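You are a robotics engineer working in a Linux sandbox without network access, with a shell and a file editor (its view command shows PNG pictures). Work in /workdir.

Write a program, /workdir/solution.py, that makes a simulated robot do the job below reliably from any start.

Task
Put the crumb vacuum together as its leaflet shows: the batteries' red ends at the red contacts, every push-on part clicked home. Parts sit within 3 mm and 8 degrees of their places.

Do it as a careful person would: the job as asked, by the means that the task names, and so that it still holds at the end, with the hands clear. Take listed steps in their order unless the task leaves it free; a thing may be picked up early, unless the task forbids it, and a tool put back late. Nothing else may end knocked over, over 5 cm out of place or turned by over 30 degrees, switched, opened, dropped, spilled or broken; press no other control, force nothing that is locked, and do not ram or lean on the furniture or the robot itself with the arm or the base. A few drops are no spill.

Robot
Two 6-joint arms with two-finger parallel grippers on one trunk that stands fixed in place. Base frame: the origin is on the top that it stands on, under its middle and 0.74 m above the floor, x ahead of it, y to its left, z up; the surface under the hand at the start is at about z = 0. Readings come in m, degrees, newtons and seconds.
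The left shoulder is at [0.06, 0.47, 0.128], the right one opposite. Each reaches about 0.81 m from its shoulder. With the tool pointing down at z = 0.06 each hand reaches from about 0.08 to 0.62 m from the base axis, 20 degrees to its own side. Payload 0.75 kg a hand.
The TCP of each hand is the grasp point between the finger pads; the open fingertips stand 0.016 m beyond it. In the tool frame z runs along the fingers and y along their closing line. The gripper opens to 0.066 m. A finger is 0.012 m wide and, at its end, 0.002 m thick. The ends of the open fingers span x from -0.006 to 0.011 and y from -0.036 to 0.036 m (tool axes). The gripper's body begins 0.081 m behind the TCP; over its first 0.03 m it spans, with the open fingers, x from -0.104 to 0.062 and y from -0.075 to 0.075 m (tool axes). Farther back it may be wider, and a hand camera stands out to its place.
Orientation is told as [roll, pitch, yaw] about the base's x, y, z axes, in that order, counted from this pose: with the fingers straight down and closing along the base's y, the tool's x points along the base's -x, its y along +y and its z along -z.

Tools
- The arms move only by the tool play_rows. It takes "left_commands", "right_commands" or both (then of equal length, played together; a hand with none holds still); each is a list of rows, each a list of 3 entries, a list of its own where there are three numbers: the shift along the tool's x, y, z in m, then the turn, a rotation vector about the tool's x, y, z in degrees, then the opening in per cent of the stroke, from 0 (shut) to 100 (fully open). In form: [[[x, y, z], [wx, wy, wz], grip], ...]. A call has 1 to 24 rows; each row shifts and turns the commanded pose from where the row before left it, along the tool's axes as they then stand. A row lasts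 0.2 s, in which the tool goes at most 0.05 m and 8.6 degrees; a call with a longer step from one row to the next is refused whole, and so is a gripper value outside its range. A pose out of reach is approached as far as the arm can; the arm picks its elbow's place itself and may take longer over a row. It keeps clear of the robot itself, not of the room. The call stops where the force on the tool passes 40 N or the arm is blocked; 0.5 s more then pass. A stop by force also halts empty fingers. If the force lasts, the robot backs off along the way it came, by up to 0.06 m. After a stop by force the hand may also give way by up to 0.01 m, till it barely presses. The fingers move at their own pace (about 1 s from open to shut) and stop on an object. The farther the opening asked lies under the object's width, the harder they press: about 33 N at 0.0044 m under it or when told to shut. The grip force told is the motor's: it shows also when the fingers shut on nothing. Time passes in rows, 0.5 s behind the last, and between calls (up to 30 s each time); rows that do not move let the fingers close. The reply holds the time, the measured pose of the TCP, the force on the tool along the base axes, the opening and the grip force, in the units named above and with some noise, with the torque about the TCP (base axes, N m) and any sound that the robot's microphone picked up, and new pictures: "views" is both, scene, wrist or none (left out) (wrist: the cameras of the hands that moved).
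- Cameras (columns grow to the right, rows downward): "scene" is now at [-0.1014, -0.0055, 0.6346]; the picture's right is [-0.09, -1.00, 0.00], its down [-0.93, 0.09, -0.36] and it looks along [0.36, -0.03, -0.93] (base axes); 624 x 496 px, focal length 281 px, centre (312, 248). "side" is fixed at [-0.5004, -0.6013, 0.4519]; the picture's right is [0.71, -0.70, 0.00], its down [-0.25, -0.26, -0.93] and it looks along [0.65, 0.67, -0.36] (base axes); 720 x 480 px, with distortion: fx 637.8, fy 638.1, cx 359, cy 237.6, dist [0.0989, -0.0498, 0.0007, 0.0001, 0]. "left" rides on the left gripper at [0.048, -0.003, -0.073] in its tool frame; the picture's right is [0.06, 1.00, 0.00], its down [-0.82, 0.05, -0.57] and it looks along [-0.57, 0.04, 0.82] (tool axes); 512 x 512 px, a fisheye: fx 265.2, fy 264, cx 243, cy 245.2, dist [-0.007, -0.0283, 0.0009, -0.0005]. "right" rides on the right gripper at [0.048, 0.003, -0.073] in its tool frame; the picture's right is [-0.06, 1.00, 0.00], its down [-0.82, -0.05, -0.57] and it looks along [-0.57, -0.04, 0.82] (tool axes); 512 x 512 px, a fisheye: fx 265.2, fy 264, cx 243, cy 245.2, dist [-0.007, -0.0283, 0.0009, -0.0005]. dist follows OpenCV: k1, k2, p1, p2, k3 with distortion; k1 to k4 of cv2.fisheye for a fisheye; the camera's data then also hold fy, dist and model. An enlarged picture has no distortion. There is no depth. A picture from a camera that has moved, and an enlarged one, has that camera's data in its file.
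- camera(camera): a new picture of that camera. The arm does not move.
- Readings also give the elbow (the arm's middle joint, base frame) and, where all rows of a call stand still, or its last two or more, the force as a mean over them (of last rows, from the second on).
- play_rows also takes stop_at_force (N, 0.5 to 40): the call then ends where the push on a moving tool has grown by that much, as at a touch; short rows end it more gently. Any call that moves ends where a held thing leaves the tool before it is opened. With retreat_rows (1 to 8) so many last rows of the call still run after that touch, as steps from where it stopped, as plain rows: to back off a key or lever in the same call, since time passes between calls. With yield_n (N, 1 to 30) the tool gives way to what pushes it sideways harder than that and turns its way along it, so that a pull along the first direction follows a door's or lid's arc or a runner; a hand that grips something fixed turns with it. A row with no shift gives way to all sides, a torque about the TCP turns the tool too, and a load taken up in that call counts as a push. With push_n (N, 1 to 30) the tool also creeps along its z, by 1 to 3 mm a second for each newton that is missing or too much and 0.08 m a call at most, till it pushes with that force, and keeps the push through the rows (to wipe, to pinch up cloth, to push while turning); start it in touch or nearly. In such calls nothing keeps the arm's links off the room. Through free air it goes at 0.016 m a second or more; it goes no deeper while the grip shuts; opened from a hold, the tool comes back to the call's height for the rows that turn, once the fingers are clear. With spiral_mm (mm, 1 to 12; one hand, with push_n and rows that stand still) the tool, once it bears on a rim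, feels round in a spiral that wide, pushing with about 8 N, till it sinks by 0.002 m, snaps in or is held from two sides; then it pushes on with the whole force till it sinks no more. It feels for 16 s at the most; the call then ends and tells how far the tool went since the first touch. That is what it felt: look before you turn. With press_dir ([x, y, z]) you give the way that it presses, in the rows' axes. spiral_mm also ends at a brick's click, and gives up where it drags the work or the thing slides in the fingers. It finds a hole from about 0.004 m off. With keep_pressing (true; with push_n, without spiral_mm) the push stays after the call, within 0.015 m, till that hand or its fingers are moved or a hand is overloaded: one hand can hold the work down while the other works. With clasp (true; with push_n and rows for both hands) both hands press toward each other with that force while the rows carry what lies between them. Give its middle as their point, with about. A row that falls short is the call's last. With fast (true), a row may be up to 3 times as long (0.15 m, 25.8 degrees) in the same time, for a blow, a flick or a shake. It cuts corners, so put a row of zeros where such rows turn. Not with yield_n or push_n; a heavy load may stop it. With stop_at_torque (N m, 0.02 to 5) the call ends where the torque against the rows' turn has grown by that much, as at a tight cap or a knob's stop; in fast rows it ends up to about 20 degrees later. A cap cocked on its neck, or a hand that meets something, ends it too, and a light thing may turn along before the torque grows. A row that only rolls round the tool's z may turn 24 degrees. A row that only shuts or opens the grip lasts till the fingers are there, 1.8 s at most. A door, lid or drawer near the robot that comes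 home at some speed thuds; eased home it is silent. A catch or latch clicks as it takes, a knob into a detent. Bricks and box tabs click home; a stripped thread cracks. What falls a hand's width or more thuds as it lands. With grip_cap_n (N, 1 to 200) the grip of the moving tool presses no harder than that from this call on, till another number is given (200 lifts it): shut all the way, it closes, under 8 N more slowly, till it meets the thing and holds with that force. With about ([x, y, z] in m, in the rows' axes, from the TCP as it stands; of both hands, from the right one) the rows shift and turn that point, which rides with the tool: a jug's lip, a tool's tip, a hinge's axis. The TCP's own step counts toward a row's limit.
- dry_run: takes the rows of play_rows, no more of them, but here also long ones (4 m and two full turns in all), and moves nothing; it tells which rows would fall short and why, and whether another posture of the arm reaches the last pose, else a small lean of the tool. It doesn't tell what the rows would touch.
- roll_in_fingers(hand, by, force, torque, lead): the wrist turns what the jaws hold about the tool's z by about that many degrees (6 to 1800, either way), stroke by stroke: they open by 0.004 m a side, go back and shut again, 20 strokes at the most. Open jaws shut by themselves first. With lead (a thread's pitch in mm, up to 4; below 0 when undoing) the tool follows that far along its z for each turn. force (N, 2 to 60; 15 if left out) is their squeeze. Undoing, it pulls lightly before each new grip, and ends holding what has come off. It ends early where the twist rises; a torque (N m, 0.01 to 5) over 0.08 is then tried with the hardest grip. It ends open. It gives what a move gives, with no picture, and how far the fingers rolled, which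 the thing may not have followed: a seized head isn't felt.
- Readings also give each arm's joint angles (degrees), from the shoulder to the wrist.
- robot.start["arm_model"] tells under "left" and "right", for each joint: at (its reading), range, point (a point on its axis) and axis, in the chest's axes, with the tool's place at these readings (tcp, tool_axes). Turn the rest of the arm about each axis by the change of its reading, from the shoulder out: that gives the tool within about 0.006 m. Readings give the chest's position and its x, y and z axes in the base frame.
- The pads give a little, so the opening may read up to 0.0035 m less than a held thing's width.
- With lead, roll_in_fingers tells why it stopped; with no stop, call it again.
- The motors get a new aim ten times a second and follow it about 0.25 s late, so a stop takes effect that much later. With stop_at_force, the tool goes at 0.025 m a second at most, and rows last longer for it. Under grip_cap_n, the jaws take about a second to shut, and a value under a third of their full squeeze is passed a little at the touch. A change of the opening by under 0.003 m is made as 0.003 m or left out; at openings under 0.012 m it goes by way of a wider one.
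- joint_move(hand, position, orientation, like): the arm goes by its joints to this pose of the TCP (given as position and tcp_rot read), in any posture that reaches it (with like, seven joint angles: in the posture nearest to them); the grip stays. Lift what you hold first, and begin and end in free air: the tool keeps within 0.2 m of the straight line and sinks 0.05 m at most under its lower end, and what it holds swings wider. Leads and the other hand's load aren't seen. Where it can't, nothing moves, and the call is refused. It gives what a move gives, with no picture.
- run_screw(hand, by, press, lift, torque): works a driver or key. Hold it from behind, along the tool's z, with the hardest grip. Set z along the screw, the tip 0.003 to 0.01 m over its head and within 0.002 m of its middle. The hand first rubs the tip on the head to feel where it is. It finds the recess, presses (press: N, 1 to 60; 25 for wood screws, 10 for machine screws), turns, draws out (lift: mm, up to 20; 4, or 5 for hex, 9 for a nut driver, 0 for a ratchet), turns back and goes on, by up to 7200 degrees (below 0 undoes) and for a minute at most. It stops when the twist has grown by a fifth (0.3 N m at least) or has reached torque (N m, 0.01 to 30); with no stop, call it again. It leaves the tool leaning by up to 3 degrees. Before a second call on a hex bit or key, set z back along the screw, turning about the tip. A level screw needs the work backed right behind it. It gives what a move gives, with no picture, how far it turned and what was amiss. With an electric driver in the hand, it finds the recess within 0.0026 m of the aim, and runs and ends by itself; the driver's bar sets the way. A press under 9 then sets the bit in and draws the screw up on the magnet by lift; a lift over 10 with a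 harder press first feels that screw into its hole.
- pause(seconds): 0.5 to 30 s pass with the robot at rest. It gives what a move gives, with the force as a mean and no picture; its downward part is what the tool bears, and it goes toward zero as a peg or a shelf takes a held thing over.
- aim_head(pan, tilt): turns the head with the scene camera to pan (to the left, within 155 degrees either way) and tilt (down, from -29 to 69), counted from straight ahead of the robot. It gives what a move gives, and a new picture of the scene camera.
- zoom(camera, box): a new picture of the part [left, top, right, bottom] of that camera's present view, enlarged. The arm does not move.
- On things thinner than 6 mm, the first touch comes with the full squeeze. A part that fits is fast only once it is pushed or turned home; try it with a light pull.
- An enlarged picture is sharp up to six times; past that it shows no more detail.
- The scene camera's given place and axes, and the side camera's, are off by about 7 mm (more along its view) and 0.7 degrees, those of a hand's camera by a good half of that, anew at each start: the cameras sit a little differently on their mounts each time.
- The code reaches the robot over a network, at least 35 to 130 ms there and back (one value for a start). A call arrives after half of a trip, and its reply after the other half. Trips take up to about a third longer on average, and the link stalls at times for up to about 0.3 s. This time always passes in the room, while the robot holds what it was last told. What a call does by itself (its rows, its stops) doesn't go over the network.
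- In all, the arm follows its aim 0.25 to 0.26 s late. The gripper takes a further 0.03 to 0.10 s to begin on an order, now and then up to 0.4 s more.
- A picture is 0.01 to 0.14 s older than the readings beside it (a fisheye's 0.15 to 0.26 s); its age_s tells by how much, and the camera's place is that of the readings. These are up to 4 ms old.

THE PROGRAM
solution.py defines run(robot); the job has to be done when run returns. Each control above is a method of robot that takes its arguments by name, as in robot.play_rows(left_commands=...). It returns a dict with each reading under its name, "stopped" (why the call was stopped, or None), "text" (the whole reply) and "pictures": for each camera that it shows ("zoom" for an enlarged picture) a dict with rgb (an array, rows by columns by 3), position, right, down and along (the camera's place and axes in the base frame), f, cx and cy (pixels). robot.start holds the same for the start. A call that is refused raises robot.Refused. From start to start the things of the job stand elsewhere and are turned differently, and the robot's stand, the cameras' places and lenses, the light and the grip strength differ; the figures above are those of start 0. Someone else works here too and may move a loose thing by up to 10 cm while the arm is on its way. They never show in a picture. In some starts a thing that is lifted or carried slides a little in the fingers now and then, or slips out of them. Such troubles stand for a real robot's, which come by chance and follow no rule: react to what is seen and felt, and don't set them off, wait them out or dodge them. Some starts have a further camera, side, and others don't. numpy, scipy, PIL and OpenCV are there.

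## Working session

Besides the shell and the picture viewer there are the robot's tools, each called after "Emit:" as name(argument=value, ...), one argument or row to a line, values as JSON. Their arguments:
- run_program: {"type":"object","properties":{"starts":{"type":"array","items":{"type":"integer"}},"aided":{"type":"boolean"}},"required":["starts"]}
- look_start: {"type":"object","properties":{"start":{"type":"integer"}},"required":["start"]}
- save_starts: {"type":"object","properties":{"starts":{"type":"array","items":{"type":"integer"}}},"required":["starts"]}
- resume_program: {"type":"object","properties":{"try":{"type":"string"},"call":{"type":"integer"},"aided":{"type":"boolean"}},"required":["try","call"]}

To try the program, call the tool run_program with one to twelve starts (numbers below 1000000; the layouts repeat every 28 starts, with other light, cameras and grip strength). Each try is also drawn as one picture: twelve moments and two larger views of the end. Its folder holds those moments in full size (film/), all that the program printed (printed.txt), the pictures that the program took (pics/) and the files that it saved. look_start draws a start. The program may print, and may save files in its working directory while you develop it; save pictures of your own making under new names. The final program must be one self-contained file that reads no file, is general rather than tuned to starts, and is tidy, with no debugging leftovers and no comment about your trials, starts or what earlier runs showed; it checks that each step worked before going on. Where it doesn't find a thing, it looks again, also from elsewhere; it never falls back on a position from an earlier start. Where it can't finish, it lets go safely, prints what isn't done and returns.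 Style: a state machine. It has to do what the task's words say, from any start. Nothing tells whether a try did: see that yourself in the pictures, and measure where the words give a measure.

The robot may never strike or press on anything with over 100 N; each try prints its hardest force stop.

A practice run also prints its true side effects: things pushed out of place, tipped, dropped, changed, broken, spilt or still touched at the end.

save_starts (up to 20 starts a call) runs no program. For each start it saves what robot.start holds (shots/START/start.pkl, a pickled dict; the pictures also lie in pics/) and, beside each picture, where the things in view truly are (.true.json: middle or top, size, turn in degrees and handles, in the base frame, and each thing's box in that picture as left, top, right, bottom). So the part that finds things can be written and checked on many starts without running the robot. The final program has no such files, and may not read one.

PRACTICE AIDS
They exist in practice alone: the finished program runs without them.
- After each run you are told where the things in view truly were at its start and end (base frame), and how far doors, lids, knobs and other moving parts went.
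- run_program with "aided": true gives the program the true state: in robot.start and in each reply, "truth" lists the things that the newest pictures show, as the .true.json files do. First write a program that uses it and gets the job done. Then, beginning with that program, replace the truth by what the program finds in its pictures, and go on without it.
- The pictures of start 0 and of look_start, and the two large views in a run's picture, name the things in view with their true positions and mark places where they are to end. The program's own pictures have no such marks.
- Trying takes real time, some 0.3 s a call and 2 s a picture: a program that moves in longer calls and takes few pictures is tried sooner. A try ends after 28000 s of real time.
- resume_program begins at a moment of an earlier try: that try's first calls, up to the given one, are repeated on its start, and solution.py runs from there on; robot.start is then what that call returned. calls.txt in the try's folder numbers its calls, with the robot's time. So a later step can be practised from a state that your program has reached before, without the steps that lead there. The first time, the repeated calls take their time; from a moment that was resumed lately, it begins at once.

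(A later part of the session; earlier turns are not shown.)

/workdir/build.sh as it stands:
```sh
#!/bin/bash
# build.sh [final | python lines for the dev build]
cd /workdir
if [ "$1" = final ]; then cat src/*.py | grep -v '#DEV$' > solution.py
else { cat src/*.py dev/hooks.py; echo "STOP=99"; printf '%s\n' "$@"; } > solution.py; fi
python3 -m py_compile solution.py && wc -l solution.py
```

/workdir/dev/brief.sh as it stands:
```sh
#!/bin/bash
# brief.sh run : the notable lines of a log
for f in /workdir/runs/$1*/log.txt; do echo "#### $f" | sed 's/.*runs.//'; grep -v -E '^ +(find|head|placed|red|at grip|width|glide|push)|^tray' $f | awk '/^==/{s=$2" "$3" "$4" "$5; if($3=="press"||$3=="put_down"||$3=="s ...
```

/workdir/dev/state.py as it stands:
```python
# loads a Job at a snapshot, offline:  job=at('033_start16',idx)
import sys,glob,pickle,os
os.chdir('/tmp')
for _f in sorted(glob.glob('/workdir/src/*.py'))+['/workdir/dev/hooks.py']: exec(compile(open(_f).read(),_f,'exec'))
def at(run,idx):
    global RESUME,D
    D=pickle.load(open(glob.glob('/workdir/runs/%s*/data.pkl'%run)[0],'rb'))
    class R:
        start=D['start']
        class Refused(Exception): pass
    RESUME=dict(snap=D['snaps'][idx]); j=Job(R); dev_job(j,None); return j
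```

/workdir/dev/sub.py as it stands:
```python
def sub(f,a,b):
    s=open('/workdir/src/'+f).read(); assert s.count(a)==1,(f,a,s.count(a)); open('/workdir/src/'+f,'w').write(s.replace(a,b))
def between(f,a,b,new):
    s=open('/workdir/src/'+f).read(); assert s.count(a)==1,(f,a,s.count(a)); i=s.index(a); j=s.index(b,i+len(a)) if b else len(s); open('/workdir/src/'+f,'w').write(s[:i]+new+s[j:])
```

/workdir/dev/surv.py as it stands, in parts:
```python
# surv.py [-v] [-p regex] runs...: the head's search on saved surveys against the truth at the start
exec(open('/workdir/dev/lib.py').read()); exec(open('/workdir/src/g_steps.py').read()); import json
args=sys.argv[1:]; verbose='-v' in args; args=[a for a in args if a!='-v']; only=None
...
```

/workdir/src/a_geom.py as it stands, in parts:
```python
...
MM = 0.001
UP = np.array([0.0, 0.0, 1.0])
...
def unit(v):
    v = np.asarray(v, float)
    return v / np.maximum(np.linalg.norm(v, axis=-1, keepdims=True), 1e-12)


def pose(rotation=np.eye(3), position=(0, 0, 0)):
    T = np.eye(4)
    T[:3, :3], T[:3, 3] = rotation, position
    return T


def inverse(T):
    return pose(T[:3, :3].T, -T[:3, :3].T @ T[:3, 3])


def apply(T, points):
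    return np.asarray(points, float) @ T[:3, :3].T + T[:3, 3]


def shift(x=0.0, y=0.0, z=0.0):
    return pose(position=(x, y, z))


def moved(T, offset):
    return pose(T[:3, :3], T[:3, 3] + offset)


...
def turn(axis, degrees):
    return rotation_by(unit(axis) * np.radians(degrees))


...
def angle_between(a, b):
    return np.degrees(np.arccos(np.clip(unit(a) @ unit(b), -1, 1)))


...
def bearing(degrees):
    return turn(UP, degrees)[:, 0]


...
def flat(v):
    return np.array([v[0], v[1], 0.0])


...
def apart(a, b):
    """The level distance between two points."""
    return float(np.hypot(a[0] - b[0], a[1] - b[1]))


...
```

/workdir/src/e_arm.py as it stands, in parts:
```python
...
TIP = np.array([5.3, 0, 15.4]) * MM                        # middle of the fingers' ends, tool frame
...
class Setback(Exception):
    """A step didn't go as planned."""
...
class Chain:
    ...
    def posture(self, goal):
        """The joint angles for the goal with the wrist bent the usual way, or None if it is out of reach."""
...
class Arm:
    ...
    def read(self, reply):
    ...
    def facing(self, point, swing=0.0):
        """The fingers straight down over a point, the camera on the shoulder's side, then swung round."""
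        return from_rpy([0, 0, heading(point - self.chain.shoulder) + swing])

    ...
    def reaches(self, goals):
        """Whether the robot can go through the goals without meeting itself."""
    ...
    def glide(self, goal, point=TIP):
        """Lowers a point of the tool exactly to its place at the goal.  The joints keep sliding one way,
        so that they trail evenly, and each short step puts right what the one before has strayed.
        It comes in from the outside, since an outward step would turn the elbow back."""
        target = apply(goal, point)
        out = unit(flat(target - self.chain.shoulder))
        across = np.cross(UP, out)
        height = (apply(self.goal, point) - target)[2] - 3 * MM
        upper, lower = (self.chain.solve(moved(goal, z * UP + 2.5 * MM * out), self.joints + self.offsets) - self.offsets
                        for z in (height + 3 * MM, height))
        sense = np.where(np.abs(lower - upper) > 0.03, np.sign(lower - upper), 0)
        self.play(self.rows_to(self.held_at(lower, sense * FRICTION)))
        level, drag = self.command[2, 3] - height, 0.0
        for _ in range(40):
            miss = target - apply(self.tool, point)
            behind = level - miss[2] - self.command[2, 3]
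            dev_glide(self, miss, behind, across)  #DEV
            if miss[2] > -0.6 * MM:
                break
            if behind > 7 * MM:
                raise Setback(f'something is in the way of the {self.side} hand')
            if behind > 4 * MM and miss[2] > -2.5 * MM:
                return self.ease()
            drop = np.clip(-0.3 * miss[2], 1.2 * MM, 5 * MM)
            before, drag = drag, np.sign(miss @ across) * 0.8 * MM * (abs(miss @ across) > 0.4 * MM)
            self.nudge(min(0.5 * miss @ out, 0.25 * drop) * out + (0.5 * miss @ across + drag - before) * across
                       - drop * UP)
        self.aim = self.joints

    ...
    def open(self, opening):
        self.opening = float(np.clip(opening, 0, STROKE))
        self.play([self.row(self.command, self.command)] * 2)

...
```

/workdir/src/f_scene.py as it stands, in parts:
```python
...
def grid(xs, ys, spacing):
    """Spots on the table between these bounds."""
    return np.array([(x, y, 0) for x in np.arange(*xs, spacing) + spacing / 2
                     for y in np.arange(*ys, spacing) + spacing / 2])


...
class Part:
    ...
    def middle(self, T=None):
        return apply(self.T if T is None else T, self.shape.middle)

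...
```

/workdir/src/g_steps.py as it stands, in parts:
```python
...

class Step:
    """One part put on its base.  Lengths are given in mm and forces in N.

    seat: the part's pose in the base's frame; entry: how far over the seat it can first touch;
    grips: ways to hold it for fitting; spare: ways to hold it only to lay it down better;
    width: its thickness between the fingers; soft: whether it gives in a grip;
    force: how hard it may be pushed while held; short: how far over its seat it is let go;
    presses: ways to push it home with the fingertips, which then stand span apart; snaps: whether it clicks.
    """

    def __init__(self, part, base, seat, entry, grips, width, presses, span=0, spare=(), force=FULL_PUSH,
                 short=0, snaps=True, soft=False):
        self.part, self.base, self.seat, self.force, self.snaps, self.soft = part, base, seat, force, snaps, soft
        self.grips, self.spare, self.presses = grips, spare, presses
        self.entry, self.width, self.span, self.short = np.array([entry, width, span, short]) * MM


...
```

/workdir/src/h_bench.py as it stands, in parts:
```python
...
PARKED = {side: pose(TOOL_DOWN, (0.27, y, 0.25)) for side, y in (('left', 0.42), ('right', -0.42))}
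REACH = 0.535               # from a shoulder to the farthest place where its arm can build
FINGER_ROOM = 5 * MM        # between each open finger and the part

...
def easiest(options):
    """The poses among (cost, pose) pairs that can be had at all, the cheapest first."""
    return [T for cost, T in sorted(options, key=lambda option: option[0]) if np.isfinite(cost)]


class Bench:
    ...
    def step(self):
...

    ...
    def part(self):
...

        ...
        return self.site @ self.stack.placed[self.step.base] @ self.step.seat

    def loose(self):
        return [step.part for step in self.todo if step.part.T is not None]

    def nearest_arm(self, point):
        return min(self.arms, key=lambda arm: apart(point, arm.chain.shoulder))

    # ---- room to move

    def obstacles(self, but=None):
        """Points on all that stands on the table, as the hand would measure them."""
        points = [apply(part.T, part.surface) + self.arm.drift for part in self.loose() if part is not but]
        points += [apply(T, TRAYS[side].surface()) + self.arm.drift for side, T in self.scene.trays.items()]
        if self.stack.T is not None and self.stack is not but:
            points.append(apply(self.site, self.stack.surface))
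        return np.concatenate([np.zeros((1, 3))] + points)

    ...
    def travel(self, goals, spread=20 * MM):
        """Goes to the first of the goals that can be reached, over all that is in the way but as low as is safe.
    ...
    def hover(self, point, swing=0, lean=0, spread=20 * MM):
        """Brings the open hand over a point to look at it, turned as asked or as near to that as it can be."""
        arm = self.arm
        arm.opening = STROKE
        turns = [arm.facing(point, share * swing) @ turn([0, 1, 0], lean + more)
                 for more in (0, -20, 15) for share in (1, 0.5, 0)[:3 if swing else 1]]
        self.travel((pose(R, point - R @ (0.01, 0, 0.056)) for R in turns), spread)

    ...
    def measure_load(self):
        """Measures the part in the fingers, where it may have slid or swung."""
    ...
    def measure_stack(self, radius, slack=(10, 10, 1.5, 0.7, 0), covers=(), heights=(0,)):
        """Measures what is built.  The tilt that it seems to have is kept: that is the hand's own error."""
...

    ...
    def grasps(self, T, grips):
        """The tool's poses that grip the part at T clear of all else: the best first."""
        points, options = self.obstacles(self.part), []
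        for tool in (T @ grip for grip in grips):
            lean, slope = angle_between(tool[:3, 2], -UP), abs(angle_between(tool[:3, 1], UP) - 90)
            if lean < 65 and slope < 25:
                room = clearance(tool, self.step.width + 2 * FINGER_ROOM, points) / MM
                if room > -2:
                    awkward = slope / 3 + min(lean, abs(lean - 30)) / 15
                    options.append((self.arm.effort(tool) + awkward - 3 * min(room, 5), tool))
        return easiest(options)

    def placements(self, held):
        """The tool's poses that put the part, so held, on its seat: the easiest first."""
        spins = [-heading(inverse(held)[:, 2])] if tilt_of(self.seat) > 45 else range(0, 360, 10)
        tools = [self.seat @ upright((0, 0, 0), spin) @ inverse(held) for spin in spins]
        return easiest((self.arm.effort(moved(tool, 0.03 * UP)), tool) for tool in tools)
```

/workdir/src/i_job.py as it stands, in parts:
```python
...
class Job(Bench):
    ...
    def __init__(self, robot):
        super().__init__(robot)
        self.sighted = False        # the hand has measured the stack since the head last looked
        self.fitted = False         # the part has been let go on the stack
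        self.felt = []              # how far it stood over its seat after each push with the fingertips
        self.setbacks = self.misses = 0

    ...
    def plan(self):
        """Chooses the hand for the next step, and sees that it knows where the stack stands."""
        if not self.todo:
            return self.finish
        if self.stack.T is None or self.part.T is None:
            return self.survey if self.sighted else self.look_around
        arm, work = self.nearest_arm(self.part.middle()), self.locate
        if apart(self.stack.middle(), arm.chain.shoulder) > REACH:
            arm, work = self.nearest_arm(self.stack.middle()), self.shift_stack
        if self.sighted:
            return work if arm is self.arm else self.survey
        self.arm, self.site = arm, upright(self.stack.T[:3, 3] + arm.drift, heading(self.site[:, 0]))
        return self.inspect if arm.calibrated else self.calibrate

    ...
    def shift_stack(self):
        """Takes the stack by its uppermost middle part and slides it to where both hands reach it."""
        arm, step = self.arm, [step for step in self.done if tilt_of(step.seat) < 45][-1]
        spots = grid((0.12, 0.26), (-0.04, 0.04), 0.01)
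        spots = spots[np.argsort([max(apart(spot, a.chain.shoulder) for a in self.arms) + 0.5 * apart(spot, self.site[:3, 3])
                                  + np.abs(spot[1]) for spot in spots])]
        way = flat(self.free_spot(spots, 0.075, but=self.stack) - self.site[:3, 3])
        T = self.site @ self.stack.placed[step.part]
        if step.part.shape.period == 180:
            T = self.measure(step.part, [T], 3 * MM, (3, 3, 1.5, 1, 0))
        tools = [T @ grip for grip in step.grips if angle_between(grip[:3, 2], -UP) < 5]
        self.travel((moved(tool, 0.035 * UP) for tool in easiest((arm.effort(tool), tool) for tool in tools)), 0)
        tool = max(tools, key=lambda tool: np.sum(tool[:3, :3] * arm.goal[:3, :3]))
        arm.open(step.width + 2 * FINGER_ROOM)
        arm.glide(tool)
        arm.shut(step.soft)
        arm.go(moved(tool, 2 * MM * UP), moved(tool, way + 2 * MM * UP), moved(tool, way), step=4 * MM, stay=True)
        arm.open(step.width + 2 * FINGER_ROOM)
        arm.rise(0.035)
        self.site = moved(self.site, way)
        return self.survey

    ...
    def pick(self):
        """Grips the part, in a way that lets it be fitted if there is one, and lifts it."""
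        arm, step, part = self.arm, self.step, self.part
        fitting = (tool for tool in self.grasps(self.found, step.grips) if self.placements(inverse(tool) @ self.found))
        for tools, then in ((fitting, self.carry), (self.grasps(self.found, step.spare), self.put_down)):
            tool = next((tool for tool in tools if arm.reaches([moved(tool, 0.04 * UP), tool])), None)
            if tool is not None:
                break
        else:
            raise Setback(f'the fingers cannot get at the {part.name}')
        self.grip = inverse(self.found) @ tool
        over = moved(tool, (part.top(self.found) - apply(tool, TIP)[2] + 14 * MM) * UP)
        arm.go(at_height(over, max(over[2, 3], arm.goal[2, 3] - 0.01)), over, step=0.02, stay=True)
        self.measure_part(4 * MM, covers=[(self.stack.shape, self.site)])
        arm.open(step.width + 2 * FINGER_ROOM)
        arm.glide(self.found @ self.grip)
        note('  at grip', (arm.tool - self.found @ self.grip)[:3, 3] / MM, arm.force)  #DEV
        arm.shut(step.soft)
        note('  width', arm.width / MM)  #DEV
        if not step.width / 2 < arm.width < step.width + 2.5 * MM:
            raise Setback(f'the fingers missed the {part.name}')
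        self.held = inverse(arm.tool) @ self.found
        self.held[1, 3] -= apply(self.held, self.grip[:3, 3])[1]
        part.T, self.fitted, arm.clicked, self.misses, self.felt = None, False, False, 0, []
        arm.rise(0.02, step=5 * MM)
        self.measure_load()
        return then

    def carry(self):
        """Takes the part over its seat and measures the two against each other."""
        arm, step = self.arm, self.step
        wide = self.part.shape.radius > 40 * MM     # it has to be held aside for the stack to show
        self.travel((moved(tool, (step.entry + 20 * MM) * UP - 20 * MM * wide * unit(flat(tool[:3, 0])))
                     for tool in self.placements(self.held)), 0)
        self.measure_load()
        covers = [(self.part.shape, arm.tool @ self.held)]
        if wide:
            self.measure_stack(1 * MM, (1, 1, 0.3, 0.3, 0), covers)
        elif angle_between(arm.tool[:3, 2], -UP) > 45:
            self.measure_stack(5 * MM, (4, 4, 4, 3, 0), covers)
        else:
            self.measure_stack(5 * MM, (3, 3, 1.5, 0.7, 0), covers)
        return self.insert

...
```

```bash
cd /workdir; grep -h -E "^== .*(insert|pick|press)|glide|push|left " runs/033_start11/log.txt | cut -c1-330 | sed -n '28,90p'
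```

```text
    glide 12.4(1.0,1.2|-2) 9.7(0.7,0.9|-1) 6.4(0.6,0.1|-2) 4.8(0.5,0.4|-1) 3.8(0.5,0.4|-1) 2.4(0.6,0.4|-1) 0.5(0.3,-0.0|-2)
    push F0:10.5(0.4,-0.0|3N) F0:7.9(0.1,0.5|2N) F0:6.6(0.3,-0.3|3N) F0:6.2(0.4,-0.4|7N) F3:2.2(0.2,0.3|2N) F0:0.0(0.0,0.3|4N) F0:0.1(0.2,-0.6|6N) F3:-0.5(0.1,-0.4|11N) F6:-0.4(0.1,-0.4|14N) F9:-0.5(0.0,-0.4|15N) F14:-0.5(0.1,-0.6|18N)
  left -0.517 False
tray left 0.553 [ 0.14  0.23 -0.  ] 1.516
  find push button 0 14 0.397 [ 0.39 -0.   -0.  ]
  find push button 1 3 0.357 [0.35 0.2  0.  ]
  find push button 2 1 0.676 [ 0.14 -0.33  0.  ]
  placed push button 0.676
  head push button [ 143.48 -330.42   13.98]
== [40] pick battery deck t=356 call=278 cpu=81
    glide 21.1(-2.1,-1.4|-1) 16.0(-1.0,0.5|-1) 12.2(-0.5,1.1|-0) 8.9(-0.6,0.5|0) 6.0(-0.6,0.4|0) 3.8(-0.0,0.8|-0) 2.2(-0.0,0.2|-1) 1.1(0.1,0.5|-1) -0.3(0.1,-0.6|-1)
== [42] insert battery deck t=379 call=299 cpu=84
    glide 13.3(-0.1,0.6|-2) 10.3(-0.2,1.2|-1) 5.3(-0.5,0.0|-2) 3.0(-0.4,-0.1|-3) 1.0(-0.2,-0.5|-4) 0.2(-0.3,-0.6|-4)
    push F0:5.6(-0.2,-0.9|0N) F0:4.4(-0.2,-0.8|2N) F0:3.4(-0.2,-0.5|0N) F0:3.4(-0.2,-0.6|-1N) F3:3.0(0.4,0.1|-0N) F6:2.8(0.4,-0.5|0N) F9:0.9(-0.1,-0.7|5N) F9:0.7(0.0,-0.6|10N) F14:0.7(0.2,-0.6|13N) F19:0.7(0.2,-0.5|15N) F24:0.5(0.2,-0.5|18N) F29:-0.2(0.2,-1.0|20N)!
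  left -0.161 True
== [47] pick motor t=416 call=332 cpu=87
    glide 24.5(0.8,-1.2|-2) 19.3(-0.3,0.2|-2) 14.9(-0.8,2.3|-2) 11.0(-0.4,2.4|-1) 8.0(0.3,1.5|-1) 5.5(0.6,0.5|-1) 2.9(0.1,0.5|-2) 2.4(0.3,-0.2|-1) 1.5(0.2,-0.2|-1) 1.3(0.2,-0.1|0) 1.2(0.2,0.0|1) 1.1(0.2,0.2|2) 0.8(0.2,0.7|3) 0.6(0.3,0.8|4)
== [49] insert motor t=452 call=363 cpu=92
    glide 10.6(-0.1,-1.3|-4) 7.4(0.0,-1.6|-4) 5.8(0.3,-0.9|-3) 4.3(0.0,-0.4|-3) 3.1(0.0,-0.6|-3) 2.1(-0.4,0.1|-3) 2.5(-0.5,0.8|-1) 2.2(-0.8,1.5|-0) 0.4(-0.5,0.6|-1)
    push F0:13.4(0.8,0.3|3N) F0:12.3(0.9,0.7|3N) F0:11.1(0.9,0.6|3N) F0:10.0(1.0,0.9|4N) F0:9.0(1.0,0.8|3N) F0:8.1(0.8,0.7|3N) F0:7.7(0.8,1.0|3N) F3:-1.8(3.3,-3.4|2N)
  left -1.799 False
== [54] pick first battery t=490 call=396 cpu=94
    glide 16.1(-1.2,-3.4|-4) 11.7(-1.1,-1.3|-4) 9.3(-0.6,0.1|-3) 7.0(-0.1,2.1|-2) 5.5(-0.1,0.8|-2) 3.1(-0.2,0.8|-2) 1.9(-0.0,-0.0|-2) 0.3(-0.2,-0.2|-3)
== [56] insert first battery t=514 call=417 cpu=97
    glide 18.8(-1.6,-0.4|3) 19.1(-1.4,2.2|8)
!! SETBACK insert something is in the way of the right hand @ glide:792 < insert:1557
    push F0:11.9(0.0,-3.6|0N) F3:11.7(0.2,-2.9|1N)
tray left 0.551 [ 0.14  0.23 -0.  ] 1.512
  find push button 0 5 0.396 [ 0.37  0.11 -0.  ]
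  find push button 1 3 0.349 [0.35 0.2  0.  ]
  find push button 2 1 0.66 [ 0.14 -0.33  0.  ]
  placed push button 0.66
  head push button [ 143.46 -330.51   14.  ]
== [64] pick first battery t=562 call=446 cpu=108
    glide 18.0(-0.2,-0.4|-2) 12.8(-0.0,0.8|-3) 9.9(-0.2,0.8|-2) 7.1(-0.2,-0.4|-2) 4.2(-0.2,-0.7|-2) 2.8(-0.3,-0.9|-2) 0.5(-0.2,-0.7|-4)
== [66] insert first battery t=585 call=466 cpu=110
    glide 21.1(-0.9,-0.2|6) 20.1(-0.7,2.6|10)
!! SETBACK insert something is in the way of the right hand @ glide:792 < insert:1557
    push F0:13.3(-0.2,-2.1|0N) F3:13.3(0.1,-1.7|1N)
tray left 0.552 [ 0.14  0.23 -0.  ] 1.525
  find push button 0 5 0.317 [ 0.37  0.09 -0.  ]
  find push button 1 3 0.35 [0.35 0.2  0.  ]
  find push button 2 1 0.681 [ 0.14 -0.33  0.  ]
  placed push button 0.681
  head push button [ 143.92 -331.88   14.  ]
== [74] pick first battery t=631 call=495 cpu=120
    glide 17.4(-1.9,0.8|-3) 13.2(-1.9,1.9|-2) 9.4(-1.5,0.3|-2) 6.1(-1.2,0.6|-2) 4.8(0.1,0.8|-2) 3.1(0.4,0.5|-2) 1.4(0.1,-0.3|-2) -0.1(0.3,-0.5|-3)
== [76] insert first battery t=652 call=515 cpu=122
    glide 20.8(-3.6,1.6|5) 15.0(-2.3,2.5|4) 3.2(-1.5,0.8|-3) 2.2(-1.2,0.7|-3) -2.7(-0.1,-0.6|-6)
    push F0:9.8(-0.6,-1.5|1N) F0:9.0(-0.5,-1.3|1N) F0:8.6(-0.5,-1.1|2N) F3:7.6(-1.5,-1.6|-1N) F3:7.6(-1.6,-1.5|2N)
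  left 7.62 False
== [78] press first battery t=674 call=534 cpu=125
    glide 17.3(-3.1,2.2|3) 9.9(-3.1,2.8|0) 1.3(-1.3,0.9|-5) 1.3(-0.9,-0.2|-4) 0.4(0.3,0.1|-4)
    push F0:3.1(-0.8,-0.1|2N) F0:2.2(-0.6,0.3|4N) F0:2.2(-0.6,0.7|3N) F3:2.1(-0.6,0.7|4N) F6:3.5(-1.8,-0.8|-3N)
  left 3.46 False
== [80] press first battery t=697 call=555 cpu=127
    glide 20.8(-4.4,2.3|6) 7.5(-4.2,2.0|-2) 2.6(-1.1,0.7|-5) 2.4(-0.2,0.9|-4) 0.5(0.2,0.3|-4)
    push F0:6.7(-0.3,-0.5|2N) F0:4.9(-0.2,-0.3|2N) F0:4.4(-0.2,0.1|1N) F3:1.3(-0.4,0.1|2N) F0:1.2(-0.5,0.0|4N) F3:1.2(-0.5,-0.0|4N) F6:1.1(-0.5,0.1|6N)
  left 1.122 False
== [85] pick second battery t=730 call=583 cpu=129
    glide 17.5(-4.7,0.4|-3) 13.1(-2.3,2.1|-2) 10.1(-2.1,2.0|-1) 6.9(-0.0,0.8|-2) 5.0(0.0,1.0|-1) 3.0(-0.1,0.2|-2) 2.1(0.2,0.4|-2) 1.2(0.2,0.4|-1) -0.0(0.1,-0.6|-1)
== [87] insert second battery t=751 call=604 cpu=132
    glide 11.8(-2.8,0.5|-4) 9.1(-2.7,1.1|-3) 6.7(-2.4,0.5|-3) 5.6(-0.6,1.4|-2) 3.6(-0.5,1.0|-2) 0.8(-0.3,0.6|-4) -0.3(-0.4,-0.1|-3)
```

```bash
cd /workdir; cat > /tmp/t1.py <<'E'
exec(open('/workdir/dev/state.py').read())
j=at('033_start11',76)
a=j.arm; print(a.side, a.chain.limits, a.chain.shoulder, a.offsets)
t=j.placements(j.held)[0]; print(apart(t[:3,3],a.chain.shoulder), t[:3,3], a.chain.posture(t), a.chain.posture(moved(t,0.035*UP)))
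for z in (0.05,0.1,0.13,0.16,0.19):
    out=[]
    for d in (0.48,0.5,0.52,0.53,0.54,0.55,0.56,0.57,0.58):
        p=a.chain.shoulder*[1,1,0]+bearing(70)*d+z*UP
        q=a.chain.posture(pose(a.facing(p),p)); out.append('  --' if q is None else '%4.0f'%q[2])
    print(z,*out)
E
python3 /tmp/t1.py
```

```text
right [[-175.  175.]
 [-104.   70.]
 [   2.  178.]
 [-175.  175.]
 [-105.  126.]
 [-175.  175.]] [ 0.06 -0.47  0.13] [-0.09 -0.13  0.14  0.74 -0.05  0.16]
0.5541073729042288 [0.24 0.05 0.09] [ 71.78  44.8   46.15  -2.68  88.96 -89.1 ] [ 71.78  45.39  38.36  -2.69  96.15 -89.44]
0.05   82   75   68   64   59   54   49   43   35
0.1   77   70   62   57   53   47   41   33   18
0.13   73   65   57   52   47   41   33   18   --
0.16   68   60   51   46   39   31    7   --   --
0.19   62   54   43   37   27   --   --   --   --
```

```bash
cd /workdir; cat > /tmp/e1.py <<'E'
exec(open('/workdir/dev/sub.py').read())
J='/workdir/src/i_job.py'; H='/workdir/src/h_bench.py'; G='/workdir/src/g_steps.py'; A='/workdir/src/e_arm.py'
sub(A,"""        level, drag = self.command[2, 3] - height, 0.0
        for _ in range(40):
""","""        level, drag = self.command[2, 3] - min(height, (apply(self.tool, point) - target)[2]) , 0.0
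        for _ in range(40):
""".replace("min(height, (apply(self.tool, point) - target)[2]) ,","max(height, (apply(self.tool, point) - target)[2]),"))
sub(G,'''class Step:
''','''def leaning(grips):
    """The grips with the wrist leant away from the camera's side, for a part that lies close to a shoulder."""
    return [grip @ pose(turn([0, 1, 0], lean), TIP - 6 * MM * np.sin(np.radians(lean)) * UP) @ shift(*-TIP)
            for lean in (12, 24) for grip in grips]


class Step:
''')
sub(H,"""REACH = 0.535               # from a shoulder to the farthest place where its arm can build
""","""EASY_REACH, REACH = 0.51, 0.54      # from a shoulder to where its arm builds well, and where it still can
""")
sub(H,"for more in (0, -20, 15) for share","for more in (0, -20, 15, 30) for share")
sub(H,'''        return easiest(options)

    def placements''','''        return easiest(options)

    def best_grasp(self, grips, fitting=False):
        """The best pose that grips the next part and that the arm reaches with room to spare, or None."""
        for tool in self.grasps(self.found, grips):
            nearer = moved(tool, 4 * MM * unit(flat(self.arm.chain.shoulder - tool[:3, 3])))
            fits = not fitting or self.placements(inverse(tool) @ self.found)
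            if fits and self.arm.reaches([moved(nearer, 0.04 * UP), nearer]):
                return tool
        return None

    def placements''')
between(J,"        fitting = (tool for tool in self.grasps","        self.grip = inverse(self.found) @ tool",'''        for grips, then in ((step.grips, self.carry), (step.spare, self.put_down),
                            (leaning([*step.spare, *step.grips]), self.put_down)):
            tool = self.best_grasp(grips, fitting=then == self.carry)
            if tool is not None:
                break
        else:
            raise Setback(f'the fingers cannot get at the {part.name}')
''')
between(J,"        arm, work = self.nearest_arm(self.part.middle()), self.locate","        if self.sighted:\n            return work",'''        arm, work = self.nearest_arm(self.part.middle()), self.locate
        place = self.site[:3, 3] if self.sighted else self.stack.middle()
        self.astray |= apart(place, arm.chain.shoulder) > REACH
        self.astray |= self.sighted and len(self.done) == 1 and self.farthest(place) > EASY_REACH
        if self.astray:
            arm, work = arm if apart(place, arm.chain.shoulder) < REACH else self.nearest_arm(place), self.shift_stack
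''')
sub(H,'''    # ---- room to move
''','''    def farthest(self, point):
        return max(apart(point, arm.chain.shoulder) for arm in self.arms)

    # ---- room to move
''')
between(J,"        spots = grid((0.12, 0.26), (-0.04, 0.04), 0.01)","        way = flat(self.free_spot",'''        spots = [spot for spot in grid((0.12, 0.26), (-0.03, 0.03), 0.005) if self.farthest(spot) < EASY_REACH - 0.012]
        spots = np.array(sorted(spots, key=lambda spot: apart(spot, self.site[:3, 3])))
''')
sub(J,"""        self.site = moved(self.site, way)
        return self.survey""","""        self.site, self.astray = moved(self.site, way), False
        return self.survey""")
sub(J,"""        self.fitted = False         # the part has been let go""","""        self.astray = False         # the stack stands too far from an arm that has to build on it
        self.fitted = False         # the part has been let go""")
between(J,"        wide = self.part.shape.radius > 40 * MM","        return self.insert",'''        aside = 50 * MM * (self.part.shape.radius > 40 * MM)        # a wide part would hide the stack
        self.travel((moved(tool, (step.entry + 20 * MM) * UP + aside * unit(flat(tool[:3, :3] @ (-0.4, side, 0))))
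                     for tool in self.placements(self.held) for side in (1, -1)), 0)
        self.measure_load()
        level = angle_between(arm.tool[:3, 2], -UP) > 45
        self.measure_stack(5 * MM, (4, 4, 4, 3, 0) if level else (3, 3, 1.5, 0.7, 0),
                           [(self.part.shape, arm.tool @ self.held)])
''')
E
python3 /tmp/e1.py; cat dev/sub.py; grep -n "level, drag" -A6 src/e_arm.py; sed -n '/def plan/,/def calibrate/p;/def carry/,/def insert/p' src/i_job.py
```

```text
def sub(f,a,b):
    s=open('/workdir/src/'+f).read(); assert s.count(a)==1,(f,a,s.count(a)); open('/workdir/src/'+f,'w').write(s.replace(a,b))
def between(f,a,b,new):
    s=open('/workdir/src/'+f).read(); assert s.count(a)==1,(f,a,s.count(a)); i=s.index(a); j=s.index(b,i+len(a)) if b else len(s); open('/workdir/src/'+f,'w').write(s[:i]+new+s[j:])
238:        level, drag = self.command[2, 3] - height, 0.0
239-        for _ in range(40):
240-            miss = target - apply(self.tool, point)
241-            behind = level - miss[2] - self.command[2, 3]
242-            dev_glide(self, miss, behind, across)  #DEV
243-            if miss[2] > -0.6 * MM:
244-                break
    def plan(self):
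        """Chooses the hand for the next step, and sees that it knows where the stack stands."""
        if not self.todo:
            return self.finish
        if self.stack.T is None or self.part.T is None:
            return self.survey if self.sighted else self.look_around
        arm, work = self.nearest_arm(self.part.middle()), self.locate
        if apart(self.stack.middle(), arm.chain.shoulder) > REACH:
            arm, work = self.nearest_arm(self.stack.middle()), self.shift_stack
        if self.sighted:
            return work if arm is self.arm else self.survey
        self.arm, self.site = arm, upright(self.stack.T[:3, 3] + arm.drift, heading(self.site[:, 0]))
        return self.inspect if arm.calibrated else self.calibrate

    def calibrate(self):
    def carry(self):
        """Takes the part over its seat and measures the two against each other."""
        arm, step = self.arm, self.step
        wide = self.part.shape.radius > 40 * MM     # it has to be held aside for the stack to show
        self.travel((moved(tool, (step.entry + 20 * MM) * UP - 20 * MM * wide * unit(flat(tool[:3, 0])))
                     for tool in self.placements(self.held)), 0)
        self.measure_load()
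        covers = [(self.part.shape, arm.tool @ self.held)]
        if wide:
            self.measure_stack(1 * MM, (1, 1, 0.3, 0.3, 0), covers)
        elif angle_between(arm.tool[:3, 2], -UP) > 45:
            self.measure_stack(5 * MM, (4, 4, 4, 3, 0), covers)
        else:
            self.measure_stack(5 * MM, (3, 3, 1.5, 0.7, 0), covers)
        return self.insert

    def insert(self):Traceback (most recent call last):
  File "/tmp/e1.py", line 3, in <module>
    sub(A,"""        level, drag = self.command[2, 3] - height, 0.0
    ~~~^^^^^^^^^^^^^^^^^^^^^^^^^^^^^^^^^^^^^^^^^^^^^^^^^^^^^^^^^^^^
            for _ in range(40):
            ^^^^^^^^^^^^^^^^^^^
    ""","""        level, drag = self.command[2, 3] - min(height, (apply(self.tool, point) - target)[2]) , 0.0
    ^^^^^^^^^^^^^^^^^^^^^^^^^^^^^^^^^^^^^^^^^^^^^^^^^^^^^^^^^^^^^^^^^^^^^^^^^^^^^^^^^^^^^^^^^^^^^^^^^^^^^^^^^^
            for _ in range(40):
            ^^^^^^^^^^^^^^^^^^^
    """.replace("min(height, (apply(self.tool, point) - target)[2]) ,","max(height, (apply(self.tool, point) - target)[2]),"))
    ^^^^^^^^^^^^^^^^^^^^^^^^^^^^^^^^^^^^^^^^^^^^^^^^^^^^^^^^^^^^^^^^^^^^^^^^^^^^^^^^^^^^^^^^^^^^^^^^^^^^^^^^^^^^^^^^^^^^^^^^^^
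  File "<string>", line 2, in sub
FileNotFoundError: [Errno 2] No such file or directory: '/workdir/src//workdir/src/e_arm.py'
```

```bash
cd /workdir; sed -i "s#^J=.*#J='i_job.py'; H='h_bench.py'; G='g_steps.py'; A='e_arm.py'#; s#arm, work = arm if apart(place, arm.chain.shoulder) < REACH else self.nearest_arm(place), self.shift_stack#arm, work = self.nearest_arm(self.stack.middle()), self.shift_stack#" /tmp/e1.py; python3 /tmp/e1.py; grep -n "level, drag" src/e_arm.py; sed -n '/def plan/,/def calibrate/p;/def carry/,/def insert/p' src/i_job.py; ./build.sh
```

```text
238:        level, drag = self.command[2, 3] - max(height, (apply(self.tool, point) - target)[2]), 0.0
    def plan(self):
        """Chooses the hand for the next step, and sees that it knows where the stack stands."""
        if not self.todo:
            return self.finish
        if self.stack.T is None or self.part.T is None:
            return self.survey if self.sighted else self.look_around
        arm, work = self.nearest_arm(self.part.middle()), self.locate
        place = self.site[:3, 3] if self.sighted else self.stack.middle()
        self.astray |= apart(place, arm.chain.shoulder) > REACH
        self.astray |= self.sighted and len(self.done) == 1 and self.farthest(place) > EASY_REACH
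        if self.astray:
            arm, work = self.nearest_arm(self.stack.middle()), self.shift_stack
        if self.sighted:
            return work if arm is self.arm else self.survey
        self.arm, self.site = arm, upright(self.stack.T[:3, 3] + arm.drift, heading(self.site[:, 0]))
        return self.inspect if arm.calibrated else self.calibrate

    def calibrate(self):
    def carry(self):
        """Takes the part over its seat and measures the two against each other."""
        arm, step = self.arm, self.step
        aside = 50 * MM * (self.part.shape.radius > 40 * MM)        # a wide part would hide the stack
        self.travel((moved(tool, (step.entry + 20 * MM) * UP + aside * unit(flat(tool[:3, :3] @ (-0.4, side, 0))))
                     for tool in self.placements(self.held) for side in (1, -1)), 0)
        self.measure_load()
        level = angle_between(arm.tool[:3, 2], -UP) > 45
        self.measure_stack(5 * MM, (4, 4, 4, 3, 0) if level else (3, 3, 1.5, 0.7, 0),
                           [(self.part.shape, arm.tool @ self.held)])
        return self.insert

    def insert(self):
1805 solution.py
```

Emit:
run_program(
  starts=[16,26,22,18],
  aided=true,
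)

```text
start 16: the program ran to its end; ended at 877 s after 769 calls; force stops 0; side effects: none; picture: runs/035_start16/film.png
truly, at the start (base frame, m): dust pot middle [0.202, 0.028, 0.021], turned -71.0 degrees; mesh filter middle [0.228, 0.183, 0.01], turned -90.0 degrees; fan wheel middle [0.086, 0.343, 0.013], turned -120.0 degrees; small motor middle [0.016, -0.325, 0.012], turned 21.0 degrees; red-tipped battery middle [0.099, -0.154, 0.011], turned -90.0 degrees; red-tipped battery middle [0.098, -0.204, 0.011], turned -90.0 degrees; inlet valve middle [0.135, 0.201, 0.009], turned 145.0 degrees; fan housing middle [0.228, 0.307, 0.02], turned -90.0 degrees; battery deck middle [0.233, -0.183, 0.019], turned -90.0 degrees; top shell middle [0.232, -0.307, 0.029], turned -90.0 degrees; push button middle [0.133, -0.354, 0.014], turned -75.0 degrees; crumb vacuum leaflet middle [0.475, 0.021, 0.133], turned -97.0 degrees; green parts tray middle [0.168, 0.245, 0.007], turned -90.0 degrees; green parts tray middle [0.172, -0.245, 0.011], turned -90.0 degrees
truly, at the end (base frame, m): dust pot middle [0.195, 0.011, 0.021], turned -71.0 degrees; mesh filter middle [0.195, 0.011, 0.035], turned -71.0 degrees; fan wheel middle [0.195, 0.011, 0.055], turned 149.0 degrees; small motor middle [0.194, 0.011, 0.08], turned -37.0 degrees; red-tipped battery middle [0.19, -0.017, 0.082], turned -101.0 degrees; red-tipped battery middle [0.2, 0.039, 0.082], turned 79.0 degrees; inlet valve middle [0.195, 0.011, 0.018], turned 148.0 degrees; fan housing middle [0.195, 0.011, 0.05], turned -122.0 degrees; battery deck middle [0.195, 0.011, 0.076], turned -101.0 degrees; top shell middle [0.195, 0.011, 0.094], turned -62.0 degrees; push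 button middle [0.195, 0.011, 0.117], turned -82.0 degrees; yellow cloth middle [0.319, -0.551, 0.019], its own corners [[0.415, -0.625, 0.001], [0.371, -0.531, 0.001], [0.205, -0.461, 0.001], [0.344, -0.548, 0.047]], 27% lying open; green duster middle [0.298, 0.554, 0.013], its own corners [[0.252, 0.494, 0.006], [0.265, 0.502, 0.013], [0.239, 0.519, 0.007], [0.295, 0.487, 0.013]], 29% lying open; green parts tray middle [0.168, 0.245, 0.007], turned -90.0 degrees; green parts tray middle [0.172, -0.245, 0.011], turned -90.0 degrees
The crumb vacuum is put together.

start 26: the program ran to its end; ended at 2625 s after 1913 calls; force stops 0; side effects: none; picture: runs/035_start26/film.png
truly, at the start (base frame, m): dust pot middle [0.254, 0.014, 0.021], turned -166.0 degrees; mesh filter middle [0.181, 0.173, 0.01], turned -5.0 degrees; fan wheel middle [0.071, 0.342, 0.013], turned 94.0 degrees; small motor middle [0.064, -0.245, 0.016], turned -42.0 degrees; red-tipped battery middle [0.108, -0.151, 0.011], turned -88.0 degrees; red-tipped battery middle [0.109, -0.201, 0.011], turned -88.0 degrees; inlet valve middle [0.099, 0.234, 0.009], turned 49.0 degrees; fan housing middle [0.228, 0.307, 0.02], turned -90.0 degrees; battery deck middle [0.243, -0.174, 0.019], turned -88.0 degrees; top shell middle [0.264, -0.303, 0.029], turned -176.0 degrees; push button middle [0.067, -0.32, 0.014], turned -8.0 degrees; crumb vacuum leaflet middle [0.48, 0.008, 0.133], turned -92.0 degrees; green parts tray middle [0.185, -0.238, 0.011], turned -88.0 degrees; green parts tray middle [0.168, 0.245, 0.007], turned -90.0 degrees; yellow cloth middle [0.319, -0.551, 0.019], its own corners [[0.415, -0.625, 0.001], [0.371, -0.531, 0.001], [0.205, -0.461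, 0.001], [0.344, -0.548, 0.047]], 27% lying open
truly, at the end (base frame, m): dust pot middle [0.215, -0.005, 0.021], turned -172.0 degrees; mesh filter middle [0.215, -0.005, 0.035], turned -75.0 degrees; fan wheel middle [0.215, -0.006, 0.055], turned 11.0 degrees; small motor middle [0.215, -0.005, 0.08], turned -42.0 degrees; red-tipped battery middle [0.204, -0.032, 0.082], turned -112.0 degrees; red-tipped battery middle [0.225, 0.02, 0.082], turned 65.0 degrees; inlet valve middle [0.215, -0.005, 0.018], turned 50.0 degrees; fan housing middle [0.215, -0.005, 0.05], turned -123.0 degrees; battery deck middle [0.215, -0.005, 0.076], turned -112.0 degrees; top shell middle [0.215, -0.005, 0.094], turned -149.0 degrees; push button middle [0.215, -0.005, 0.117], turned -23.0 degrees; yellow cloth middle [0.319, -0.551, 0.019], its own corners [[0.415, -0.625, 0.001], [0.371, -0.531, 0.001], [0.205, -0.461, 0.001], [0.344, -0.548, 0.047]], 27% lying open; green duster middle [0.298, 0.554, 0.013], its own corners [[0.252, 0.494, 0.006], [0.265, 0.502, 0.013], [0.239, 0.519, 0.007], [0.295, 0.487, 0.013]], 29% lying open; green parts tray middle [0.168, 0.245, 0.007], turned -90.0 degrees; green parts tray middle [0.184, -0.238, 0.011], turned -88.0 degrees
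Setback in "calibrate": the dust pot is not where it was expected
Setback in "locate": the mesh filter is not where it was expected
Setback in "locate": the motor is not where it was expected
Setback in "locate": the right hand fell short
The first battery is not in its seat and is taken up again.
The second battery is not in its seat and is taken up again.
The second battery is not in its seat and is taken up again.
The second battery is not in its seat and is taken up again.
The second battery is not in its seat and is taken up again.
The crumb vacuum is put together.

start 22: the program ran to its end; ended at 2156 s after 1498 calls; force stops 0; side effects: none; picture: runs/035_start22/film.png
truly, at the start (base frame, m): dust pot middle [0.228, 0.036, 0.021], turned 89.0 degrees; mesh filter middle [0.219, 0.187, 0.01], turned -88.0 degrees; fan wheel middle [0.073, 0.294, 0.013], turned -111.0 degrees; small motor middle [0.128, -0.313, 0.016], turned 134.0 degrees; red-tipped battery middle [0.102, -0.141, 0.011], turned -87.0 degrees; red-tipped battery middle [0.105, -0.191, 0.011], turned -87.0 degrees; inlet valve middle [0.077, 0.216, 0.009], turned -51.0 degrees; fan housing middle [0.233, 0.301, 0.02], turned 0.0 degrees; battery deck middle [0.238, -0.161, 0.019], turned -87.0 degrees; top shell middle [0.244, -0.285, 0.029], turned -87.0 degrees; push button middle [0.004, -0.197, 0.01], turned -43.0 degrees; crumb vacuum leaflet middle [0.494, 0.013, 0.133], turned -102.0 degrees; green parts tray middle [0.181, -0.227, 0.011], turned -87.0 degrees; green parts tray middle [0.157, 0.247, 0.007], turned -88.0 degrees; blue parts tray middle [0.338, -0.14, -0.22], turned -90.0 degrees; white parts tray middle [0.338, 0.12, -0.221], turned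 -90.0 degrees
truly, at the end (base frame, m): dust pot middle [0.212, 0.004, 0.021], turned 90.0 degrees; mesh filter middle [0.212, 0.003, 0.035], turned -70.0 degrees; fan wheel middle [0.211, 0.004, 0.055], turned -94.0 degrees; small motor middle [0.17, -0.148, 0.016], turned -12.0 degrees; red-tipped battery middle [0.102, -0.141, 0.011], turned -87.0 degrees; red-tipped battery middle [0.105, -0.191, 0.011], turned -87.0 degrees; inlet valve middle [0.212, 0.004, 0.017], turned -30.0 degrees; fan housing middle [0.212, 0.004, 0.05], turned -29.0 degrees; battery deck middle [0.212, 0.004, 0.076], turned -106.0 degrees; top shell middle [0.244, -0.285, 0.029], turned -87.0 degrees; push button middle [0.004, -0.197, 0.01], turned -43.0 degrees; yellow cloth middle [0.318, -0.552, 0.019], its own corners [[0.415, -0.626, 0.001], [0.371, -0.531, 0.001], [0.205, -0.461, 0.001], [0.344, -0.548, 0.047]], 27% lying open; green duster middle [0.298, 0.554, 0.013], its own corners [[0.252, 0.494, 0.006], [0.265, 0.502, 0.013], [0.239, 0.519, 0.007], [0.295, 0.487, 0.013]], 29% lying open; green parts tray middle [0.157, 0.247, 0.007], turned -88.0 degrees; green parts tray middle [0.181, -0.227, 0.011], turned -87.0 degrees
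Setback in "locate": the motor is not where it was expected
Setback in "locate": the left hand has no way to its goal
Setback in "locate": the motor is not where it was expected
Setback in "locate": the right hand has no way to its goal
Setback in "locate": the left hand has no way to its goal
Setback in "locate": the motor is not where it was expected
Setback in "locate": the right hand has no way to its goal
Setback in "locate": the left hand has no way to its goal
Setback in "locate": the left hand has no way to its goal
Not done: motor, first battery, second battery, top shell, push button

start 18: the program ran to its end; ended at 1223 s after 864 calls; force stops 0; side effects: none; picture: runs/035_start18/film.png
truly, at the start (base frame, m): dust pot middle [0.257, 0.019, 0.021], turned -128.0 degrees; mesh filter middle [0.22, 0.18, 0.01], turned -89.0 degrees; fan wheel middle [0.103, 0.329, 0.013], turned -6.0 degrees; small motor middle [0.237, -0.415, 0.012], turned 115.0 degrees; red-tipped battery middle [0.104, -0.139, 0.011], turned -90.0 degrees; red-tipped battery middle [0.104, -0.189, 0.011], turned -90.0 degrees; inlet valve middle [0.14, 0.199, 0.009], turned -29.0 degrees; fan housing middle [0.218, 0.304, 0.02], turned -89.0 degrees; battery deck middle [0.238, -0.166, 0.019], turned -90.0 degrees; top shell middle [0.238, -0.29, 0.029], turned -90.0 degrees; push button middle [0.075, -0.333, 0.014], turned -141.0 degrees; crumb vacuum leaflet middle [0.463, 0.048, 0.133], turned -85.0 degrees; green parts tray middle [0.178, -0.228, 0.011], turned -90.0 degrees; green parts tray middle [0.159, 0.241, 0.007], turned -89.0 degrees; yellow cloth middle [0.319, -0.551, 0.019], its own corners [[0.415, -0.625, 0.001], [0.371, -0.531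, 0.001], [0.205, -0.461, 0.001], [0.344, -0.548, 0.047]], 27% lying open
truly, at the end (base frame, m): dust pot middle [0.204, 0.003, 0.021], turned -125.0 degrees; mesh filter middle [0.204, 0.002, 0.035], turned -74.0 degrees; fan wheel middle [0.204, 0.003, 0.055], turned -6.0 degrees; small motor middle [0.205, 0.002, 0.08], turned 117.0 degrees; red-tipped battery middle [0.104, -0.139, 0.011], turned -90.0 degrees; red-tipped battery middle [0.104, -0.189, 0.011], turned -90.0 degrees; inlet valve middle [0.204, 0.003, 0.017], turned -25.0 degrees; fan housing middle [0.204, 0.003, 0.05], turned -108.0 degrees; battery deck middle [0.204, 0.003, 0.076], turned -107.0 degrees; top shell middle [0.238, -0.29, 0.029], turned -90.0 degrees; push button middle [0.075, -0.333, 0.014], turned -141.0 degrees; yellow cloth middle [0.319, -0.551, 0.019], its own corners [[0.415, -0.625, 0.001], [0.371, -0.531, 0.001], [0.205, -0.461, 0.001], [0.344, -0.548, 0.047]], 27% lying open; green duster middle [0.298, 0.554, 0.013], its own corners [[0.252, 0.494, 0.006], [0.265, 0.502, 0.013], [0.239, 0.519, 0.007], [0.295, 0.487, 0.013]], 29% lying open; green parts tray middle [0.159, 0.241, 0.007], turned -89.0 degrees; green parts tray middle [0.178, -0.228, 0.011], turned -90.0 degrees
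Setback in "calibrate": the dust pot is not where it was expected
Setback in "inspect": the dust pot is not where it was expected
Setback in "inspect": the dust pot is not where it was expected
Setback in "inspect": the dust pot is not where it was expected
Setback in "check": the dust pot is not where it was expected
Setback in "pick": the fingers missed the motor
Setback in "locate": the motor is not where it was expected
Setback in "locate": the right hand has no way to its goal
Setback in "locate": the right hand has no way to its goal
Setback in "locate": the right hand has no way to its goal
Setback in "locate": the right hand has no way to its goal
Setback in "locate": the right hand has no way to its goal
Setback in "locate": the right hand has no way to its goal
Not done: motor, first battery, second battery, top shell, push button
```

```bash
cd /workdir; dev/brief.sh 035_start16; dev/brief.sh 035_start22 | cut -c1-220; dev/brief.sh 035_start18 | cut -c1-220
```

```text
035_start16/log.txt
[6] shift_stack inlet valve
[34] put_down fan wheel
[70] press first battery
[79] press second battery
[95] press push button
035_start22/log.txt
[6] shift_stack inlet valve
[22] check mesh filter   fit#18 dust pot sup 0.50 n 850 at [216.5   5.2  20.2] d [ 1.   1.1 -0.1] tilt 1.2 true [211.   5.  21.] 0
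[53] put_down motor t=473
[60] put_down motor t=544
[67] put_down motor t=602
[74] put_down motor t=670
[81] put_down motor t=736
[88] put_down motor t=794
[95] put_down motor t=858
[100] locate motor t=902   fit#74 motor sup 0.41 n 162 at [ 175.2 -140.9   13.9] d [ -1.   -1.1 -12.1] tilt 90.1 true [ 191. -153.   16.] 90
[100] locate motor t=902   fit#75 motor sup 0.37 n 171 at [ 187.4 -144.4   27.6] d [11.1 -4.6 -0.4] tilt 15.8 true [ 191. -153.   16.] 90
[100] locate motor t=902 !! SETBACK locate the motor is not where it was expected @ measure:1300 < measure_part:1308 < locate:1512
[108] put_down motor t=971
[113] locate motor t=1018 !! SETBACK locate the left hand has no way to its goal @ travel:1259 < hover:1267 < locate:1508
[121] put_down motor t=1094
[128] put_down motor t=1152
[135] put_down motor t=1210
[142] put_down motor t=1267
[149] put_down motor t=1324
[157] put_down motor t=1394
[165] put_down motor t=1455
[170] locate motor t=1499   fit#112 motor sup 0.40 n 164 at [ 176.3 -138.7   14.5] d [ -0.6  -0.8 -11.5] tilt 89.5 true [ 192. -150.   16.] 90
[170] locate motor t=1499   fit#113 motor sup 0.34 n 197 at [ 184.3 -143.2   27.3] d [ 7.4 -5.3 -0.7] tilt 16.1 true [ 192. -150.   16.] 90
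[170] locate motor t=1499 !! SETBACK locate the motor is not where it was expected @ measure:1300 < measure_part:1308 < locate:1512
[178] put_down motor t=1556
[185] put_down motor t=1613
[192] put_down motor t=1677
[199] put_down motor t=1743
[206] put_down motor t=1816
[211] locate motor t=1866 !! SETBACK locate the right hand has no way to its goal @ travel:1259 < hover:1267 < locate:1508
[217] locate motor t=1919 !! SETBACK locate the left hand has no way to its goal @ travel:1259 < hover:1267 < locate:1508
[223] locate motor t=1973   fit#137 motor sup 0.41 n 172 at [ 169.4 -147.1   15.4] d [ 14.3 -12.3 -10.6] tilt 90.0 true [ 170. -148.   16.] 90
[223] locate motor t=1973   fit#138 motor sup 0.40 n 178 at [ 167.  -140.3   27.9] d [11.9 -5.5 -0.1] tilt 10.5 true [ 170. -148.   16.] 90
[223] locate motor t=1973 !! SETBACK locate the motor is not where it was expected @ measure:1300 < measure_part:1308 < locate:1512
[229] locate motor t=2025 !! SETBACK locate the right hand has no way to its goal @ travel:1259 < hover:1267 < locate:1508
[235] locate motor t=2082 !! SETBACK locate the left hand has no way to its goal @ travel:1259 < hover:1267 < locate:1508
[241] locate motor t=2138 !! SETBACK locate the left hand has no way to its goal @ travel:1259 < hover:1267 < locate:1508
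035_start18/log.txt
[3] calibrate inlet valve   fit#0 dust pot sup 0.41 n 785 at [267.2  20.6  11.9] d [14.4 -4.7 -8.7] tilt 4.3 true [257.  19.  21.] 0
[3] calibrate inlet valve !! SETBACK calibrate the dust pot is not where it was expected @ measure:1300 < measure_stack:1329 < calibrate:1460
[7] look_around inlet valve
[12] shift_stack inlet valve
[15] inspect inlet valve   fit#6 dust pot sup 0.33 n 792 at [215.8   7.6  16.9] d [21.4  2.  -3.7] tilt 0.1 true [207.   7.  21.] 0
[15] inspect inlet valve !! SETBACK inspect the dust pot is not where it was expected @ measure:1300 < measure_stack:1329 < inspect:1473
[19] inspect inlet valve   fit#7 dust pot sup 0.34 n 805 at [214.6   8.2  17.6] d [20.2  2.6 -3. ] tilt 0.1 true [207.   7.  21.] 0
[19] inspect inlet valve !! SETBACK inspect the dust pot is not where it was expected @ measure:1300 < measure_stack:1329 < inspect:1473
[23] inspect inlet valve   fit#8 dust pot sup 0.32 n 787 at [215.9   7.2  17.4] d [21.5  1.6 -3.2] tilt 0.1 true [207.   7.  21.] 0
[23] inspect inlet valve !! SETBACK inspect the dust pot is not where it was expected @ measure:1300 < measure_stack:1329 < inspect:1473
[40] insert mesh filter   left 11.53 False
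[80] check motor t=787   fit#59 dust pot sup 0.36 n 745 at [203.    7.2  44.6] d [-0.3 -1.5  0.7] tilt 0.7 true [204.   3.  21.] 0
[80] check motor t=787 !! SETBACK check the dust pot is not where it was expected @ measure:1300 < measure_stack:1329 < check:1591
[87] locate motor t=841   fit#62 motor sup 0.49 n 204 at [433.1  67.7  11.9] d [18.1 23.4 -0. ] tilt 90.3 true [205.   2.  80.] 0
[88] pick motor t=850   fit#63 motor sup 0.41 n 286 at [436.   65.1  12. ] d [ 2.9 -2.5  0.1] tilt 88.9 true [205.   2.  80.] 0
[88] pick motor t=850   fit#64 motor sup 0.50 n 305 at [434.3  77.   18.7] d [1.3 9.3 4.8] tilt 87.1 true [205.   2.  80.] 0
[88] pick motor t=850 !! SETBACK pick the fingers missed the motor @ pick:1542
[95] locate motor t=915   fit#67 motor sup 0.33 n 182 at [ -91.1 -138.5   12. ] d [-17.7 -12.6  -0. ] tilt 90.2 true [205.   2.  80.] 0
[95] locate motor t=915   fit#68 motor sup 0.30 n 185 at [ -87.8 -152.1   14. ] d [-14.4 -26.2   0. ] tilt 72.0 true [205.   2.  80.] 0
[95] locate motor t=915 !! SETBACK locate the motor is not where it was expected @ measure:1300 < measure_part:1308 < locate:1512
[101] locate motor t=963 !! SETBACK locate the right hand has no way to its goal @ travel:1259 < hover:1267 < locate:1508
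[107] locate motor t=1011 !! SETBACK locate the right hand has no way to its goal @ travel:1259 < hover:1267 < locate:1508
[113] locate motor t=1062 !! SETBACK locate the right hand has no way to its goal @ travel:1259 < hover:1267 < locate:1508
[119] locate motor t=1110 !! SETBACK locate the right hand has no way to its goal @ travel:1259 < hover:1267 < locate:1508
[125] locate motor t=1156 !! SETBACK locate the right hand has no way to its goal @ travel:1259 < hover:1267 < locate:1508
[131] locate motor t=1205 !! SETBACK locate the right hand has no way to its goal @ travel:1259 < hover:1267 < locate:1508
```

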